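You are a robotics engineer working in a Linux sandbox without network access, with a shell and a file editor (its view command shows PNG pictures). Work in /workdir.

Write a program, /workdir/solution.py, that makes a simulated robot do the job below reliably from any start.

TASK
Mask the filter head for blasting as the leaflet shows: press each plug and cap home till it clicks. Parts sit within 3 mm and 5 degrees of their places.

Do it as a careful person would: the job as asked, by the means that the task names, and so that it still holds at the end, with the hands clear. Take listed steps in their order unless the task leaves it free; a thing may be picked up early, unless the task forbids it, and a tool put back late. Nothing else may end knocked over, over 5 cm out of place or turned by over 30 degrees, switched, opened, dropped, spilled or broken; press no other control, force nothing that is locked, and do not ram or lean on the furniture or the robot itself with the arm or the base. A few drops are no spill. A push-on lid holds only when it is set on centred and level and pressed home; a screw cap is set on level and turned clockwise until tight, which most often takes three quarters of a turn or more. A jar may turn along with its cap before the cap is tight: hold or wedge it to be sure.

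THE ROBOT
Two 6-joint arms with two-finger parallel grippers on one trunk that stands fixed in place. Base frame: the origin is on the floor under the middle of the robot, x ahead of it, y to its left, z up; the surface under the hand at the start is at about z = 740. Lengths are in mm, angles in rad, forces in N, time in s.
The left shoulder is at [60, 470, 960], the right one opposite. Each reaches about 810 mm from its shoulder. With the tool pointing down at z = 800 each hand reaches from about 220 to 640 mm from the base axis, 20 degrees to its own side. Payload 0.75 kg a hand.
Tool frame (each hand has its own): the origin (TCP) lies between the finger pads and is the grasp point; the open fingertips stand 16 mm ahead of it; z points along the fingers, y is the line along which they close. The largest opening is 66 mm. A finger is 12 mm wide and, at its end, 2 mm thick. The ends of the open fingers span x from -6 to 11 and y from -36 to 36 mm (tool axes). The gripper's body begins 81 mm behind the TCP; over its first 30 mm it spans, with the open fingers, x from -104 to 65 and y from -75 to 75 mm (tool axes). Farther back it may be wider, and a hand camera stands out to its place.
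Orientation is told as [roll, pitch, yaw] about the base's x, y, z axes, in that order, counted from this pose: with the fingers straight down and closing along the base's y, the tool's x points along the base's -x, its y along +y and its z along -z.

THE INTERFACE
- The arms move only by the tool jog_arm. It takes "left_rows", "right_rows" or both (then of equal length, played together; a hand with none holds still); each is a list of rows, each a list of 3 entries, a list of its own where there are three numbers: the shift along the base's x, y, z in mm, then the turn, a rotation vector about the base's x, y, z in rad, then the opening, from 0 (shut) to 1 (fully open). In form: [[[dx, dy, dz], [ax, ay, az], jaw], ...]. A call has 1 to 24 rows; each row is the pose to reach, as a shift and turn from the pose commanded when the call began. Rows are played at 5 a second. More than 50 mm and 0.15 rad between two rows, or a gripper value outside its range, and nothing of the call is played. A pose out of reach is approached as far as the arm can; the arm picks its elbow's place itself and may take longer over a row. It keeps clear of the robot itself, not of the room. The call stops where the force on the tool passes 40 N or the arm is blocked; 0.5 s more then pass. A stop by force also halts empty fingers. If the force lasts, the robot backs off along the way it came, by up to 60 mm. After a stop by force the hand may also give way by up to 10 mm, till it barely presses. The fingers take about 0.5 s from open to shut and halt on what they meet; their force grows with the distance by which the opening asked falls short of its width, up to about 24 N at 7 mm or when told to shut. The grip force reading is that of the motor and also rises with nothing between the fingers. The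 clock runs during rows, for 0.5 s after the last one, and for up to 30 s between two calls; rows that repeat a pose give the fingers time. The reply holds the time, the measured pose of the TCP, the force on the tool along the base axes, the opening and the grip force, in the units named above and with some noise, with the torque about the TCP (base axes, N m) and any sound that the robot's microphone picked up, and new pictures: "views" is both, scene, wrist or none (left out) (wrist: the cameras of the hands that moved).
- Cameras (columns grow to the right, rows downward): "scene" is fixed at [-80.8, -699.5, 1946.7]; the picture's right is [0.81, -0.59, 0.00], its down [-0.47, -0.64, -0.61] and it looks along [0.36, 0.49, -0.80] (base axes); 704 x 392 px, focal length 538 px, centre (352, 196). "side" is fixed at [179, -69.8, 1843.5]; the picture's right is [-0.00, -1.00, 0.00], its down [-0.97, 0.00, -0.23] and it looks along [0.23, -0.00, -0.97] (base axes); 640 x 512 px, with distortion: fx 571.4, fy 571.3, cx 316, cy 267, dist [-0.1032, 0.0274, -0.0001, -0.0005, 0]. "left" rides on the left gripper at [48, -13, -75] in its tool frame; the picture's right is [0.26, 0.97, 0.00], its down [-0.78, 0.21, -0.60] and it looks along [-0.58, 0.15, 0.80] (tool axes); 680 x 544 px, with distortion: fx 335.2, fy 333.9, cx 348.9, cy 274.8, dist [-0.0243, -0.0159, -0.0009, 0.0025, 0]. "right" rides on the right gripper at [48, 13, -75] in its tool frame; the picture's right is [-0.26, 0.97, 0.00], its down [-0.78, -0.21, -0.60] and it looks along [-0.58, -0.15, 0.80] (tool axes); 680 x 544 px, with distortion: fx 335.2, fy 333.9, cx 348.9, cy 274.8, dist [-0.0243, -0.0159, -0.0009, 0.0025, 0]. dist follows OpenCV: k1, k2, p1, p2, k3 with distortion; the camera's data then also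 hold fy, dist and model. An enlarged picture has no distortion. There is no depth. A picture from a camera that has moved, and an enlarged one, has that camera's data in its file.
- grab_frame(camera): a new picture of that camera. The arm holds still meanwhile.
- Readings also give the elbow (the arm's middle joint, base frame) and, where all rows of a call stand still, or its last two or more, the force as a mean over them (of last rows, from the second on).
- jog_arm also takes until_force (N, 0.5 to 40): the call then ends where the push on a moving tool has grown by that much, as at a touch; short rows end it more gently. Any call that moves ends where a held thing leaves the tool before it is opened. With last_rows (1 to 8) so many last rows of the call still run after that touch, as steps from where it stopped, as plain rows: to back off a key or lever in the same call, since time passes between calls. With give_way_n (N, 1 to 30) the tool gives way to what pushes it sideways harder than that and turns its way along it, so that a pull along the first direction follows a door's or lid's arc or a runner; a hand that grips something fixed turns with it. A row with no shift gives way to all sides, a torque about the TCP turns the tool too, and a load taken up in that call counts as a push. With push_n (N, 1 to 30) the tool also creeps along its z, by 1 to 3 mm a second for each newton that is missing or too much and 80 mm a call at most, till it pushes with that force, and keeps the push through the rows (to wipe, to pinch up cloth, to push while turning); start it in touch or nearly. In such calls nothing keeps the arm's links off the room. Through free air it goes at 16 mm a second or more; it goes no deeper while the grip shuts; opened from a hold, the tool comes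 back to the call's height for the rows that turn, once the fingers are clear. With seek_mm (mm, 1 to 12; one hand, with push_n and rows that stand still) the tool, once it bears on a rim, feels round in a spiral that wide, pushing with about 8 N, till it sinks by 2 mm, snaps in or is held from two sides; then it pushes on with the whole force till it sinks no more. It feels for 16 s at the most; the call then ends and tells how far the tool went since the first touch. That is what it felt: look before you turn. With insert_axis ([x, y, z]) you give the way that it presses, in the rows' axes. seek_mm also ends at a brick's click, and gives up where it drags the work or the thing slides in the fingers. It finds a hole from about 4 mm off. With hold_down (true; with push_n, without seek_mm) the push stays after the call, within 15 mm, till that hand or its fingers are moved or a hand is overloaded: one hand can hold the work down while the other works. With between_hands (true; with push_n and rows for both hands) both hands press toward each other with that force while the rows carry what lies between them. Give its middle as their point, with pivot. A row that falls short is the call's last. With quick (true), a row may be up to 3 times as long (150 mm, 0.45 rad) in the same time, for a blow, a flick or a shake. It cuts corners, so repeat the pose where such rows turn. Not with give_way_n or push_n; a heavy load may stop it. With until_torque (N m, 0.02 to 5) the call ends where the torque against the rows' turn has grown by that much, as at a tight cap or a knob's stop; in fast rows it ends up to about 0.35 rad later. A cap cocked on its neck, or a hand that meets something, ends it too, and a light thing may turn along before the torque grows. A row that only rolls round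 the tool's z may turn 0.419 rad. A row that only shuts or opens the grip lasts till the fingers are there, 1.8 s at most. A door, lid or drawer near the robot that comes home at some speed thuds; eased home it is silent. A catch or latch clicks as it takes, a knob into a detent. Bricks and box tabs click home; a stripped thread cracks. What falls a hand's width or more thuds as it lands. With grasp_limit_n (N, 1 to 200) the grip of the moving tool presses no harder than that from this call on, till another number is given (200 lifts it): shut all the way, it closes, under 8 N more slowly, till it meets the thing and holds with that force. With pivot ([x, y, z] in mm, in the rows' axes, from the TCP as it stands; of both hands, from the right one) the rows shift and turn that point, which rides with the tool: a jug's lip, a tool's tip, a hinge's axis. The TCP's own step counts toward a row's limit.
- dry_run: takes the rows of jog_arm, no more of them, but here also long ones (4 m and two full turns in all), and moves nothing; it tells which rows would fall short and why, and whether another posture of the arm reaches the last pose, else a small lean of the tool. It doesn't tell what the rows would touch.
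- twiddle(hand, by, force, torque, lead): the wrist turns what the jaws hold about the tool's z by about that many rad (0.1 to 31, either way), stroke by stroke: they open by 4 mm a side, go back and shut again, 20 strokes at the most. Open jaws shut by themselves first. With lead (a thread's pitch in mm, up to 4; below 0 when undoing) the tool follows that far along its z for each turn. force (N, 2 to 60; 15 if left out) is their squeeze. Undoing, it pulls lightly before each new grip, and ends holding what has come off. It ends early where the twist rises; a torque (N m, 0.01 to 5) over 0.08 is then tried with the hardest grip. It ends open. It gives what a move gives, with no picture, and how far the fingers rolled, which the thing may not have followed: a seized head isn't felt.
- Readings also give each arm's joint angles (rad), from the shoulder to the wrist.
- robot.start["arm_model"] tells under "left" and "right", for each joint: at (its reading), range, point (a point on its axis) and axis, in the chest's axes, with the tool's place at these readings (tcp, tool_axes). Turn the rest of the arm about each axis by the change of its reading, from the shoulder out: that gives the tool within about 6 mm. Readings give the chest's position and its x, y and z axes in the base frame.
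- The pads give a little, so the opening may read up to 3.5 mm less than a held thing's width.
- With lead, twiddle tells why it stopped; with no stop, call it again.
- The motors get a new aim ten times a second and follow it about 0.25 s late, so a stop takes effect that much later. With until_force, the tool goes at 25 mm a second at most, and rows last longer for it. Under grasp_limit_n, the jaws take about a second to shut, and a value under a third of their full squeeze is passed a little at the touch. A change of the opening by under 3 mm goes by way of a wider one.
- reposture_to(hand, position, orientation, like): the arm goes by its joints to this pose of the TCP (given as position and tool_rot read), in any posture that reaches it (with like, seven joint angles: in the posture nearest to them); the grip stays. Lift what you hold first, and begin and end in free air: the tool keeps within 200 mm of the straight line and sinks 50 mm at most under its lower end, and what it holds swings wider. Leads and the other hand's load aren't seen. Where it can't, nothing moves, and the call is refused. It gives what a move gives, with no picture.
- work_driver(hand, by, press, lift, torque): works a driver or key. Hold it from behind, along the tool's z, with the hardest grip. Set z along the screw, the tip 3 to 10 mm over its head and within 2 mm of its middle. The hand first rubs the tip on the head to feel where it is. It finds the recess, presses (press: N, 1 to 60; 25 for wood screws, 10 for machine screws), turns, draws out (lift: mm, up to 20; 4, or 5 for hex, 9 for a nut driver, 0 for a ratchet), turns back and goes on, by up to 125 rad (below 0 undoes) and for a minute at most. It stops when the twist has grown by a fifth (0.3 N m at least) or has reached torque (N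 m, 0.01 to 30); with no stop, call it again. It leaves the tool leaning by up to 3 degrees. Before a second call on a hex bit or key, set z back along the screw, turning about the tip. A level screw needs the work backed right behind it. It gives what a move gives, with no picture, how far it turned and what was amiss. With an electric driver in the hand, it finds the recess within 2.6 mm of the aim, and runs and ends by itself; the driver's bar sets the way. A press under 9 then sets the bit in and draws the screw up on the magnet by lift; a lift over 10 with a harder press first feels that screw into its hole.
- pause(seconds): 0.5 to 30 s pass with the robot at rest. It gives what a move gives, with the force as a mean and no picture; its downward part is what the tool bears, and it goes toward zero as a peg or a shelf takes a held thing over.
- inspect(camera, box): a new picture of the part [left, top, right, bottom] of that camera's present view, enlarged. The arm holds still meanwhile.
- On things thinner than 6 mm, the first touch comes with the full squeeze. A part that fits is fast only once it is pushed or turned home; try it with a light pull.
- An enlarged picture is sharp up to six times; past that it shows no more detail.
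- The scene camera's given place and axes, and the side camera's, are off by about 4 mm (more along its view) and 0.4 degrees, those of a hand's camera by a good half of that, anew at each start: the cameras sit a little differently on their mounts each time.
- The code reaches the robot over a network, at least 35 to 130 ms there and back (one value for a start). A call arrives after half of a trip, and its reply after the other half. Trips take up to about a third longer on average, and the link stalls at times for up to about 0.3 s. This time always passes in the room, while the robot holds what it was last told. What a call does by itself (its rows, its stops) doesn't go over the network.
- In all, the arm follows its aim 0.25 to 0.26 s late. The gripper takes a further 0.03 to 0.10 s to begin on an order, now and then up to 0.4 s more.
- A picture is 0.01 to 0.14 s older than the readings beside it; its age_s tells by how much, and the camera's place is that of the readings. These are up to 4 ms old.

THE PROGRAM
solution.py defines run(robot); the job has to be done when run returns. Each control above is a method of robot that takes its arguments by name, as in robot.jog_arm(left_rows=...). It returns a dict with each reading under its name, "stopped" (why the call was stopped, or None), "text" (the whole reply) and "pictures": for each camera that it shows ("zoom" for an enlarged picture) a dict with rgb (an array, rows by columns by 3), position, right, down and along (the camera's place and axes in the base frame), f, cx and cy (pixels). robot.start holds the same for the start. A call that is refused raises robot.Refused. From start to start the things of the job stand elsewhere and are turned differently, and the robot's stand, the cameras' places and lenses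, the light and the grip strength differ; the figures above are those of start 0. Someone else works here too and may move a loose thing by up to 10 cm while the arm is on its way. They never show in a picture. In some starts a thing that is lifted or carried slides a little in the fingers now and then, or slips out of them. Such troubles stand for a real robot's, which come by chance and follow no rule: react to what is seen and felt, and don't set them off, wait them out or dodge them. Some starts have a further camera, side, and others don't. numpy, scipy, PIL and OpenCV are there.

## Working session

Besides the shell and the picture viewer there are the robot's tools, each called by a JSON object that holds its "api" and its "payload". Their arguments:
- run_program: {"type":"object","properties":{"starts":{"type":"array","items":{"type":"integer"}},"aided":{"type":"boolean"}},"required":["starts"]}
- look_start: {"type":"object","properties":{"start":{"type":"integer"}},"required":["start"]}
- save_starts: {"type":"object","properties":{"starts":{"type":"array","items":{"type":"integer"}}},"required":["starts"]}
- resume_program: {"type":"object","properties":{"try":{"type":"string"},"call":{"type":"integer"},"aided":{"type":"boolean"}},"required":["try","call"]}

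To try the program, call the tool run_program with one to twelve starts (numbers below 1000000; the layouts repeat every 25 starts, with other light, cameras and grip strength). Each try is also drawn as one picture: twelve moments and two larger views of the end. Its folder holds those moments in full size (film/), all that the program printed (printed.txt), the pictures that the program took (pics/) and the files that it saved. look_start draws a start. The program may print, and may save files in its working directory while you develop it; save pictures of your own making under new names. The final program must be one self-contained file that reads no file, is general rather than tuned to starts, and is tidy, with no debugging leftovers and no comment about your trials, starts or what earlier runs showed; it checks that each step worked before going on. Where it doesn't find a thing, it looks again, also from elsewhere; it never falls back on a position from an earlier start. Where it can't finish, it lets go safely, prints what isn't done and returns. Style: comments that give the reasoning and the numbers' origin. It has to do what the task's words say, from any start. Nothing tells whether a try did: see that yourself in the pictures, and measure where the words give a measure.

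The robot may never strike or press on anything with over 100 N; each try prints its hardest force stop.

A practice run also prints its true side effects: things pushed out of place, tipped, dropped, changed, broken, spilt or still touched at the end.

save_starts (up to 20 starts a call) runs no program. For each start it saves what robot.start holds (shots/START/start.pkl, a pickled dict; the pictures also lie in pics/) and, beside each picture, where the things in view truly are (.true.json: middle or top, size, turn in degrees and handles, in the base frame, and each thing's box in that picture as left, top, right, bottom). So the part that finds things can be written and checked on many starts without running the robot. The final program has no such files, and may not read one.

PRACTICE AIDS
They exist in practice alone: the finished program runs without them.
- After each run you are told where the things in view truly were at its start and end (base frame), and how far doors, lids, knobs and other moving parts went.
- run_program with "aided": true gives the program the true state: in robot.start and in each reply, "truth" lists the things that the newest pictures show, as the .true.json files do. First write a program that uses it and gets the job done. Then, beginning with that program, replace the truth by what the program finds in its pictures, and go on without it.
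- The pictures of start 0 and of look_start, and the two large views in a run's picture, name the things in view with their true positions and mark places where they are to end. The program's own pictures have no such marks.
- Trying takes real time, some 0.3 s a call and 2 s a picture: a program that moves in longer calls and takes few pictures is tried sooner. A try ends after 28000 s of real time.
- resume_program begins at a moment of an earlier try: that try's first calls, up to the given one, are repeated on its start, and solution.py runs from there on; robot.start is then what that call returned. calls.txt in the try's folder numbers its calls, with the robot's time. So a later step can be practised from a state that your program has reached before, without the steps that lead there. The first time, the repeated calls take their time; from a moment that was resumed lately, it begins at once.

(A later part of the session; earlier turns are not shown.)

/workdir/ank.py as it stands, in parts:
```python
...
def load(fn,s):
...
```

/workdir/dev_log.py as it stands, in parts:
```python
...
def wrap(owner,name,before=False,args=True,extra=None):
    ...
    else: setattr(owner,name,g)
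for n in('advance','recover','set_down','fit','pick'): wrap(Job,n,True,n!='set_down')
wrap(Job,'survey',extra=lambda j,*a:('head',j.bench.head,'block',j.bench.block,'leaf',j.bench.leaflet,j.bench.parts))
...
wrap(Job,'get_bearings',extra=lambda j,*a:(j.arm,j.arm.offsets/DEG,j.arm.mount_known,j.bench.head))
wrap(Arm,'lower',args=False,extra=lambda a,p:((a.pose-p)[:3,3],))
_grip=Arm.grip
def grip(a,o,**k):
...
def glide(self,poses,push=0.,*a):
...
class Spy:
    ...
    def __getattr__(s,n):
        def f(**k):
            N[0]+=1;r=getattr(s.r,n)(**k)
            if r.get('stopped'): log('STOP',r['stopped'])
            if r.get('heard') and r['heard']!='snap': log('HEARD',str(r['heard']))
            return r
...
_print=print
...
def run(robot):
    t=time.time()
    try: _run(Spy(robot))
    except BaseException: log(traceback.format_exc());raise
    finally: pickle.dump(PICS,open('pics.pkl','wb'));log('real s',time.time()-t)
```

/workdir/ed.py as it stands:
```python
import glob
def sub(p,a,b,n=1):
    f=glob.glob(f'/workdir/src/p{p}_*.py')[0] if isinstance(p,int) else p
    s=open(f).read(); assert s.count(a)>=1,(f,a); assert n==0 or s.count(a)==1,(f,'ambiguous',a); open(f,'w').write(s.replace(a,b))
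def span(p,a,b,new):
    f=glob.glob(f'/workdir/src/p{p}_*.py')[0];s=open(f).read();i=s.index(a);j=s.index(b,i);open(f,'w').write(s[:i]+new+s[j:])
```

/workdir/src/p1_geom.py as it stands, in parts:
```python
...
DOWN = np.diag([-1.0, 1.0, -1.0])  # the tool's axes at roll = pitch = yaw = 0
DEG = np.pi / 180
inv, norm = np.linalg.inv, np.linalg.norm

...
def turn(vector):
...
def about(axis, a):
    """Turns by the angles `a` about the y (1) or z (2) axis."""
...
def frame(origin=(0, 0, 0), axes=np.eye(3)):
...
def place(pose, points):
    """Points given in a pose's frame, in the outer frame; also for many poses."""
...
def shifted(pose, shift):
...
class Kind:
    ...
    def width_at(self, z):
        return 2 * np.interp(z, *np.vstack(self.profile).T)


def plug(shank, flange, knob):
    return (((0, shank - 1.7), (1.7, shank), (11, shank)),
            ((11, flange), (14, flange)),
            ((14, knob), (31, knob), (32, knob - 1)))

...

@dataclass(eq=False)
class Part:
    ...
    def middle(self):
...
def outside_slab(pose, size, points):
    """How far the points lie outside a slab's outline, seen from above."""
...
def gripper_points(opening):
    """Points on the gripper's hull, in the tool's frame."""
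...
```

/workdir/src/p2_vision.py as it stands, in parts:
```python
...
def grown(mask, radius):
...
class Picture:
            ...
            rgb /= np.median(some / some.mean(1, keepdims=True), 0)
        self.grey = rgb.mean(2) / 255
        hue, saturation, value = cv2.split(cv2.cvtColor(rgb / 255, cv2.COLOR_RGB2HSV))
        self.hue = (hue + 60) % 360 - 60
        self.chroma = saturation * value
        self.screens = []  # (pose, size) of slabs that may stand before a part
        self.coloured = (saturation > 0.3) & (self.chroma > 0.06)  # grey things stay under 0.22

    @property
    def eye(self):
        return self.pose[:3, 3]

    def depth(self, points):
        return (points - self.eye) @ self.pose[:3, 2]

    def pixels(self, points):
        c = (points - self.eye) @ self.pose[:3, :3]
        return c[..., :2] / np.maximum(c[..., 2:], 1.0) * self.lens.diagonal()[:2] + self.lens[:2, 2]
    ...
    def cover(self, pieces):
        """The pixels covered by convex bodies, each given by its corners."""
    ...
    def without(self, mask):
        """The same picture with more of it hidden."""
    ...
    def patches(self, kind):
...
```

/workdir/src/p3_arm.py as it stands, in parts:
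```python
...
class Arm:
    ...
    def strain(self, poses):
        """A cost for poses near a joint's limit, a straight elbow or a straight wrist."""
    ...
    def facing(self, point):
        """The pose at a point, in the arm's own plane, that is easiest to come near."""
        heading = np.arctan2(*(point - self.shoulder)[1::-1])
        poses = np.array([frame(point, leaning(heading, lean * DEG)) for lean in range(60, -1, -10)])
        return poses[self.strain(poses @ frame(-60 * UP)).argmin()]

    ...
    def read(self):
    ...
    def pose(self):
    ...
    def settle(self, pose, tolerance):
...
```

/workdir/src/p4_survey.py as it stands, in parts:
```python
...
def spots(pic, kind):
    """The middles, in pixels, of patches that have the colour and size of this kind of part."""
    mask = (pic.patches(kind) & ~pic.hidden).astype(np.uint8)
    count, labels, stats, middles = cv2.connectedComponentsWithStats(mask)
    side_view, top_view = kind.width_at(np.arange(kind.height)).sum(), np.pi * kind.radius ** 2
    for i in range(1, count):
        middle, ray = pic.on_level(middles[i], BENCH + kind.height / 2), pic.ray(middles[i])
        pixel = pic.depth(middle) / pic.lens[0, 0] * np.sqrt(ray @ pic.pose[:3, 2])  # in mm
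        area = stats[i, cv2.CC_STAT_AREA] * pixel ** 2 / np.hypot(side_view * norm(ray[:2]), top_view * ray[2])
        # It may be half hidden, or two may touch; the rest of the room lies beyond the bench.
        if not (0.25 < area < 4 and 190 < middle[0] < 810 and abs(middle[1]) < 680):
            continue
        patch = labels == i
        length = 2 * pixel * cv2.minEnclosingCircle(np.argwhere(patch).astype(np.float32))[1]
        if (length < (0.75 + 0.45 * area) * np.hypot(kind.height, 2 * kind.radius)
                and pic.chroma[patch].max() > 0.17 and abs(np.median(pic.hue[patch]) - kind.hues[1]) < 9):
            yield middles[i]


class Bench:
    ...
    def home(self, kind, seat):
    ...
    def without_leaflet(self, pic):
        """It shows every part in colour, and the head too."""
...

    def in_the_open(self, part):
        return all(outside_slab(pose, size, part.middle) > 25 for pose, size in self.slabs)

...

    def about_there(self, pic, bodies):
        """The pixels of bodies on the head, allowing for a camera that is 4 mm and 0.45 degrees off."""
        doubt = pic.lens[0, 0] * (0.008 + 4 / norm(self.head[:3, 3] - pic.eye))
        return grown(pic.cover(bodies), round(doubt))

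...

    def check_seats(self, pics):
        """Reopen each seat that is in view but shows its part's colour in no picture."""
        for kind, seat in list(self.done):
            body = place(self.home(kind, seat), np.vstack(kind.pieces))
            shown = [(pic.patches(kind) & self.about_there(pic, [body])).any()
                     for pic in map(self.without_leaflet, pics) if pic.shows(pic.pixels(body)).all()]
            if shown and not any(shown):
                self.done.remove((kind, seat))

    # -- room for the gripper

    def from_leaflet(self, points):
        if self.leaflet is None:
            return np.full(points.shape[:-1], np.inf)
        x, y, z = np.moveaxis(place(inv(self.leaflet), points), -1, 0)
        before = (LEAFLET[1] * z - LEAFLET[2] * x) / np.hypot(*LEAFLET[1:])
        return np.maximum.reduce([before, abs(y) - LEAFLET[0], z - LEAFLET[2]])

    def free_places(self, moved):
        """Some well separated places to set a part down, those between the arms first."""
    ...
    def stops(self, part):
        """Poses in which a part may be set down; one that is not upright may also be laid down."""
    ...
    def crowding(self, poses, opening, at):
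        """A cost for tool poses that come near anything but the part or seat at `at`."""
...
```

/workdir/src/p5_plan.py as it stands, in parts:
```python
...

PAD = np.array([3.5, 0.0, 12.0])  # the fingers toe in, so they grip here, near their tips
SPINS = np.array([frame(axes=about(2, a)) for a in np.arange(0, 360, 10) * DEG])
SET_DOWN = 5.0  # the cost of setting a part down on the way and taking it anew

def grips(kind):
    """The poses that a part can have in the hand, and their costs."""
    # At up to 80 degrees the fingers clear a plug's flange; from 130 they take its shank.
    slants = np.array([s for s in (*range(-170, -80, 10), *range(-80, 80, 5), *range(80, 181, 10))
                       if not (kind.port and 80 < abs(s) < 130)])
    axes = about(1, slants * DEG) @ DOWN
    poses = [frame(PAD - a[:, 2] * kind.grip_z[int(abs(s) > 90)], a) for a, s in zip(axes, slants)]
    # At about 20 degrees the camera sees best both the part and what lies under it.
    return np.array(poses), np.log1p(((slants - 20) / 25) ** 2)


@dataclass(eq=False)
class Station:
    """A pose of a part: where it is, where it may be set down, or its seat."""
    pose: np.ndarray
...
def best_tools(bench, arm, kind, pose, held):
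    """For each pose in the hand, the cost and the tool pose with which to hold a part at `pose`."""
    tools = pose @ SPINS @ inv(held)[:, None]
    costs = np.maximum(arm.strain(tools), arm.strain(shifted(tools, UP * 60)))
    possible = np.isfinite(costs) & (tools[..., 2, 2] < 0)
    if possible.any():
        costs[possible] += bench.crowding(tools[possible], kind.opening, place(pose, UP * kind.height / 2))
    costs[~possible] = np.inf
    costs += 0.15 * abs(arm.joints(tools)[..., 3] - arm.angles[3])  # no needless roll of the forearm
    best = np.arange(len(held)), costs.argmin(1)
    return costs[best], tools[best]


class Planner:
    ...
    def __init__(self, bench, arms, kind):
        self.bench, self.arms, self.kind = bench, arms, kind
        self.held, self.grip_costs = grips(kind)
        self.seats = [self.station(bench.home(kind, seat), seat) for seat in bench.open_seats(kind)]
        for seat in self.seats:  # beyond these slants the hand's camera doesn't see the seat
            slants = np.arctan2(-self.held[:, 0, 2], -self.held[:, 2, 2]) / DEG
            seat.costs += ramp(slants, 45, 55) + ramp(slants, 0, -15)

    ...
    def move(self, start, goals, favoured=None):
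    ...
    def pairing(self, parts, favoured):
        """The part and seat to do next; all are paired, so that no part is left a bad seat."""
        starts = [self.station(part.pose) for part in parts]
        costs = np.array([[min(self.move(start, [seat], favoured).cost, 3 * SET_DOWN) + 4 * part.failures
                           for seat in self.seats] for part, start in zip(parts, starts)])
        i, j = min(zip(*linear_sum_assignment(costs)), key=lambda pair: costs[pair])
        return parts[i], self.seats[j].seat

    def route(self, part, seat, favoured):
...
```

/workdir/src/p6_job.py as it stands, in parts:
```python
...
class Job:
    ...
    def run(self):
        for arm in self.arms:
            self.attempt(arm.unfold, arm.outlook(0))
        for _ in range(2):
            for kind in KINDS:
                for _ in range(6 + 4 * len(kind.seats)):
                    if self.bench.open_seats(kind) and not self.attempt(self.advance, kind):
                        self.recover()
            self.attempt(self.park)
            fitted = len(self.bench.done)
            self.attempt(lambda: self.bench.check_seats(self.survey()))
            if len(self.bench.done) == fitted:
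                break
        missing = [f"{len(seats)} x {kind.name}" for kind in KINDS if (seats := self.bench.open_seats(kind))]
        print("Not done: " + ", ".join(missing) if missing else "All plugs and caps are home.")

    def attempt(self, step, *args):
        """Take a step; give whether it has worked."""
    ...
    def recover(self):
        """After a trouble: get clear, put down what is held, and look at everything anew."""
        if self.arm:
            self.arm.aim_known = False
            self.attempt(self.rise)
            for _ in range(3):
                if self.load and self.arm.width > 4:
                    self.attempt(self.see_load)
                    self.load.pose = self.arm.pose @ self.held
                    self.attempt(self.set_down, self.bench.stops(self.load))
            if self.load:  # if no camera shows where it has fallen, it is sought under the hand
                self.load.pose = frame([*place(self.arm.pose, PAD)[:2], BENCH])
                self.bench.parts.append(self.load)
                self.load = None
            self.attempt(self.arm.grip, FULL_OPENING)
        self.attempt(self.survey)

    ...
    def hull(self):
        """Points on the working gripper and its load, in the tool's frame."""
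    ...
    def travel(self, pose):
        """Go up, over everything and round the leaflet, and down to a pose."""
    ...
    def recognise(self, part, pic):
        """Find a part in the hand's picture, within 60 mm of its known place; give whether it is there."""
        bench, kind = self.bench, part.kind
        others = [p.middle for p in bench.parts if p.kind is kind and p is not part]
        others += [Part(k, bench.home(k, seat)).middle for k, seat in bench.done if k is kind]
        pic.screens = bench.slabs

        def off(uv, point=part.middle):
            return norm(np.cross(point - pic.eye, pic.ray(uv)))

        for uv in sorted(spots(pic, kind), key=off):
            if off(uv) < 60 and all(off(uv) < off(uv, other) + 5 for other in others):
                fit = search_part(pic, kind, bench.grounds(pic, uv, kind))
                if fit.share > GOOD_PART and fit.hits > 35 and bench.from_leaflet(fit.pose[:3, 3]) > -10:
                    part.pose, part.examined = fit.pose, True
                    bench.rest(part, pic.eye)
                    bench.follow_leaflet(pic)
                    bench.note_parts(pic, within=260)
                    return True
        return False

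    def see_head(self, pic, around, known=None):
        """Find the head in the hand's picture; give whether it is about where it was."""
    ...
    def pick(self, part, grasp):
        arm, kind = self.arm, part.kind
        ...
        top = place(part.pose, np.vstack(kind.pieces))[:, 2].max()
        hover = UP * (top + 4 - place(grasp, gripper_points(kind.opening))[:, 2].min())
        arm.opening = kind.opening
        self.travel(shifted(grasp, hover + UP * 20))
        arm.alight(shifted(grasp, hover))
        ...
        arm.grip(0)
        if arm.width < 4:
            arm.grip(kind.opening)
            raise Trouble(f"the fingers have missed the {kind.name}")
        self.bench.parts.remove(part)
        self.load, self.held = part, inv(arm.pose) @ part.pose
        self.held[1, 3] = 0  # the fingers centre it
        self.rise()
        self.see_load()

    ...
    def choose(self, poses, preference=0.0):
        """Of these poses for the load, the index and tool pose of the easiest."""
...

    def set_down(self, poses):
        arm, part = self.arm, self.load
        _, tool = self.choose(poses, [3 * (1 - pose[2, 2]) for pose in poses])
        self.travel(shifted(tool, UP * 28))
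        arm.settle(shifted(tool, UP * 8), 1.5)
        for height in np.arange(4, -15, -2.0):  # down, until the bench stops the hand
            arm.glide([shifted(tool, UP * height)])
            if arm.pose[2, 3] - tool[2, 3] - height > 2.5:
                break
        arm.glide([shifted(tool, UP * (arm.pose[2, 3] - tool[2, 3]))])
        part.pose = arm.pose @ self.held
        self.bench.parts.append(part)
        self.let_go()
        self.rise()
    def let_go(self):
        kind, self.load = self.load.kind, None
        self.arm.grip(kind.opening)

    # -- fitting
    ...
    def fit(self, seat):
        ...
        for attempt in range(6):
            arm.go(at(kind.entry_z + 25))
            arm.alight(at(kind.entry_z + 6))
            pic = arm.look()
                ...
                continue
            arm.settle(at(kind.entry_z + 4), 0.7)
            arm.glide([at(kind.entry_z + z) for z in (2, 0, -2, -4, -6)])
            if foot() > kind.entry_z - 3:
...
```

```bash
cd /workdir && cp -r src bak/src027b && cat t9.py && cat > e7.py <<'E'
from ed import *
span(1,'''    @property
    def opening(self):''','''    @property
    def pieces''','')
sub(1,'''        return 2 * np.interp(z, *np.vstack(self.profile).T)
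''','''        return 2 * np.interp(z, *np.vstack(self.profile).T)

    def opening(self, held):
        """How wide the fingers open, with 6 mm to spare on each side, for this pose in the hand."""
        end_to_end = abs(held[1, 2]) > 0.7
        return 12 + (self.height if end_to_end else self.width_at(place(inv(held), PAD)[2]))
''')
sub(1,'''DEG = np.pi / 180
''','''PAD = np.array([3.5, 0.0, 12.0])  # in the tool's frame: the fingers toe in, so they grip near their tips
DEG = np.pi / 180
''')
sub(5,'''PAD = np.array([3.5, 0.0, 12.0])  # the fingers toe in, so they grip here, near their tips
''','')
span(5,'def grips(kind)','@dataclass(eq=False)','''def grips(kind):
    """The poses that a part can have in the hand, and their costs."""
    found = [(turn([np.pi / 2, 0, 0]), kind.height / 2, 7), (turn([-np.pi / 2, 0, 0]), kind.height / 2, 7)]
    for slant in (*range(-170, -80, 10), *range(-80, 80, 5), *range(80, 181, 10)):
        # At about 20 degrees the camera sees best both the part and what lies under it.
        height, cost = kind.grip_z[abs(slant) > 90], np.log1p(((slant - 20) / 25) ** 2)
        if kind.port and 80 < abs(slant) < 130:  # a plug's flange is in the way, so take that
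            height, cost = 12.5, cost + 4
        found.append((about(1, slant * DEG) @ DOWN, height, cost))
    return (np.array([frame(PAD - axes[:, 2] * height, axes) for axes, height, _ in found]),
            np.array([cost for *_, cost in found]))


''')
span(5,'''    if possible.any():
        costs[possible]''','''    costs[~possible]''','''    openings = np.array([kind.opening(pose_in_hand) for pose_in_hand in held]).round()
    for opening in set(openings[possible.any(1)]):
        these = possible & (openings == opening)[:, None]
        costs[these] += bench.crowding(tools[these], opening, place(pose, UP * kind.height / 2))
''')
sub(5,'''            slants = np.arctan2(-self.held[:, 0, 2], -self.held[:, 2, 2]) / DEG
''','''            slants = np.copysign(np.arccos(-self.held[:, 2, 2]), -self.held[:, 0, 2]) / DEG
''')
span(5,'''        costs = np.array([[min(self.move''','''        i, j = min(''','''        costs = np.array([[min(self.move(start, [seat], favoured).cost, 3 * SET_DOWN)
                           for seat in self.seats] for start in starts])
        # One that has fallen on the head may be in the others' way, so it goes first.
        costs += [[4 * part.failures - 30 * self.bench.near_head(part, 0)] for part in parts]
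''')
sub(4,'''    def in_the_open(self, part):''','''    def near_head(self, part, margin):
        return outside_slab(self.head, PLATE, part.middle) < margin

    def in_the_open(self, part):''')
span(4,'''    def about_there(''','''        for kind in KINDS:
            known =''','''    def without_seated(self, pic):
        """Hide the parts that are home, allowing for a camera that is 3 mm and 0.3 degrees off."""
        doubt = pic.lens[0, 0] * (0.005 + 3 / norm(self.head[:3, 3] - pic.eye))
        seated = [place(self.home(kind, seat), piece) for kind, seat in self.done for piece in kind.pieces]
        return pic.without(grown(pic.cover(seated), round(doubt)))

    def note_parts(self, pic, within=np.inf):
        """Add the parts that a picture shows; a view from close by also corrects their places."""
        pic = self.without_seated(self.without_leaflet(pic))
''')
span(4,'''    def check_seats(''','''    # -- room for''','''    def check_seats(self, pics):
        """Reopen each seat that is in view but shows its part's colour in no picture."""
        for kind, seat in list(self.done):
            shares = []
            for pic in map(self.without_leaflet, pics):
                there = pic.cover([place(self.home(kind, seat), piece) for piece in kind.pieces[-2:]])
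                there &= ~pic.hidden & (pic.patches(kind) | ~pic.coloured)
                if there.sum() > 10:
                    shares.append(pic.patches(kind)[there].mean())
            if max(shares, default=1) < 0.5:
                self.done.remove((kind, seat))

''')
sub(4,'190 < middle[0]','170 < middle[0]')
span(6,'''        others = [p.middle for p in bench.parts''','''        def off(uv''','''        if bench.near_head(part, 40) and not self.see_head(pic, part.middle) and bench.near_head(part, 0):
            return False  # a part that is home could be taken for it
        others = [p.middle for p in bench.parts if p.kind is kind and p is not part]
        others += [Part(k, bench.home(k, seat)).middle for k, seat in bench.done
                   if k is kind and not bench.near_head(part, 0)]
        pic = bench.without_seated(pic)
        pic.screens = bench.slabs

''')
sub(6,'''        hover = UP * (top + 4 - place(grasp, gripper_points(kind.opening))[:, 2].min())
        arm.opening = kind.opening
''','''        arm.opening = kind.opening(held)
        hover = UP * (top + 5 - place(grasp, gripper_points(arm.opening))[:, 2].min())
''')
sub(6,'''            arm.grip(kind.opening)
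            raise''','''            arm.grip(kind.opening(held))
            raise''')
sub(6,'''        self.held[1, 3] = 0  # the fingers centre it
''','''        self.held[1, 3] = held[1, 3]  # the fingers centre it
''')
sub(6,'''        self.arm.grip(kind.opening)
''','''        self.arm.grip(max(kind.opening(self.held), self.arm.width + 8))
''')
# set-down split into choice and execution; last resort
span(6,'''    def set_down(self, poses):''','''        self.travel(shifted(tool, UP * 28))''','''    def set_down(self, poses):
        """Set the load down in one of these poses, upright if it can be."""
        self.put(self.choose(poses, [3 * (1 - pose[2, 2]) for pose in poses])[1])

    def unload(self):
        """Put the load on a free place, however it sits in the fingers."""
        tools = np.array([self.arm.facing(p) for p in self.bench.free_places(self.load)])
        tools[:, 2, 3] += BENCH - place(tools, self.hull())[..., 2].min(-1)
        self.put(tools[self.arm.strain(tools).argmin()])

    def put(self, tool):
        arm, part = self.arm, self.load
''')
span(6,'''            for _ in range(3):
                if self.load and''','''            if self.load:  # if no''','''            if self.load and self.arm.width > 4:
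                self.attempt(self.see_load)
                self.load.pose = self.arm.pose @ self.held
                self.attempt(self.set_down, self.bench.stops(self.load))
            for _ in range(2):
                if self.load and self.arm.width > 4:
                    self.attempt(self.unload)
''')
sub(3,'for lean in range(60, -1, -10)]','for lean in range(45, -1, -5)]')
sub(6,'at(kind.entry_z + 6)','at(kind.entry_z + 9)',0)
sub(6,'arm.go(at(kind.entry_z + 25))','arm.go(at(kind.entry_z + 27))')
sub(6,'''arm.settle(at(kind.entry_z + 4), 0.7)
            arm.glide([at(kind.entry_z + z) for z in (2, 0, -2, -4, -6)])''','''arm.settle(at(kind.entry_z + 5), 0.7)
            arm.glide([at(kind.entry_z + z) for z in (2.5, 0, -2, -4, -6)])''')
s=open('dev_log.py').read()
s=s.replace("N[0]+=1;r=getattr","N[0]+=1\n            if N[0]>1150: raise KeyboardInterrupt\n            r=getattr").replace("    except BaseException:","    except KeyboardInterrupt: _print('cut off')\n    except BaseException:").replace("('advance','recover',","('advance','unload','recover',")
s=s.replace("wrap(Arm,'lower'","wrap(Job,'put',args=False,extra=lambda j,*a:(j.bench.parts[-1],))\nwrap(Arm,'lower'")
open('dev_log.py','w').write(s)
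E
(timeout 200 python3 t9.py 1 150 | tail -5); python3 e7.py;  (timeout 200 python3 t9.py 1 150 | tail -25)
```

```text
from t6 import *
rng=np.random.default_rng(int(sys.argv[1]));n=0;res={}
t0=time.time()
while time.time()-t0<float(sys.argv[2]):
    s=rng.integers(25);j,b=setup(s)
    for _ in range(8):
        i=rng.integers(5);k=KINDS[i];allp=b.parts;b.parts=[p for p in allp if KINDS.index(p.kind)>i];b.done=[(kk,st) for kk in KINDS[:i] for st in kk.seats]
        while True:
            xy=np.array([rng.uniform(280,690),rng.uniform(-480,480),740])
            if min([outside_slab(p,z,xy) for p,z in b.slabs]+[b.from_leaflet(xy)]+[norm(xy-p.middle)-15 for p in b.parts])>28: break
        r=k.rests[-1 if k is YELLOW else rng.integers(1,len(k.rests))]
        p=Part(k,frame(xy,about(2,rng.uniform(0,6.28)))@r);b.parts.append(p);out=[];t=round(p.tilt/DEG);ok=False
        for it in range(5):
            pl=Planner(b,j.arms,k);_,seat=pl.pairing([p],None);m=pl.route(p,seat,None)
            if np.isinf(m.cost): break
            out.append(round(m.cost,1))
            if m.goal.seat: ok=True;break
            p.pose=m.goal.pose
        res.setdefault((k.name,t),[]).append(len(out) if ok else -1)
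        if not ok: print(s,k.name,t,xy[:2],out)
        b.parts=allp
for k in sorted(res): print(k,sorted(res[k]))
('orange plug', 101) [1, 1, 1, 1, 1, 2, 2]
('orange plug', 180) [2, 2]
('red stud cap', 90) [1, 1, 1, 2, 2]
('red stud cap', 180) [2, 2, 2, 2, 2, 2, 2, 2, 2]
('yellow spigot cap', 180) [2, 2, 2, 2, 2, 2, 2, 2, 2, 2]
('blue plug', 63) [1, 1, 1, 2]
('blue plug', 112) [2]
('blue plug', 180) [3, 3, 3, 3]
('green plug', 65) [1, 1, 1, 1, 1, 1, 2]
('green plug', 105) [2, 2, 2, 2, 2, 3, 3]
('green plug', 180) [3, 3, 3, 3, 3, 3]
('orange plug', 65) [1, 1, 1, 1, 1, 1, 1, 1, 1]
('orange plug', 101) [1, 1, 1, 1, 1, 2]
('orange plug', 180) [2, 2]
('red stud cap', 90) [1, 1, 2, 2]
('red stud cap', 180) [2, 2, 2, 2, 2, 2, 2]
('yellow spigot cap', 180) [2, 2, 2, 2, 2, 2, 2]
```

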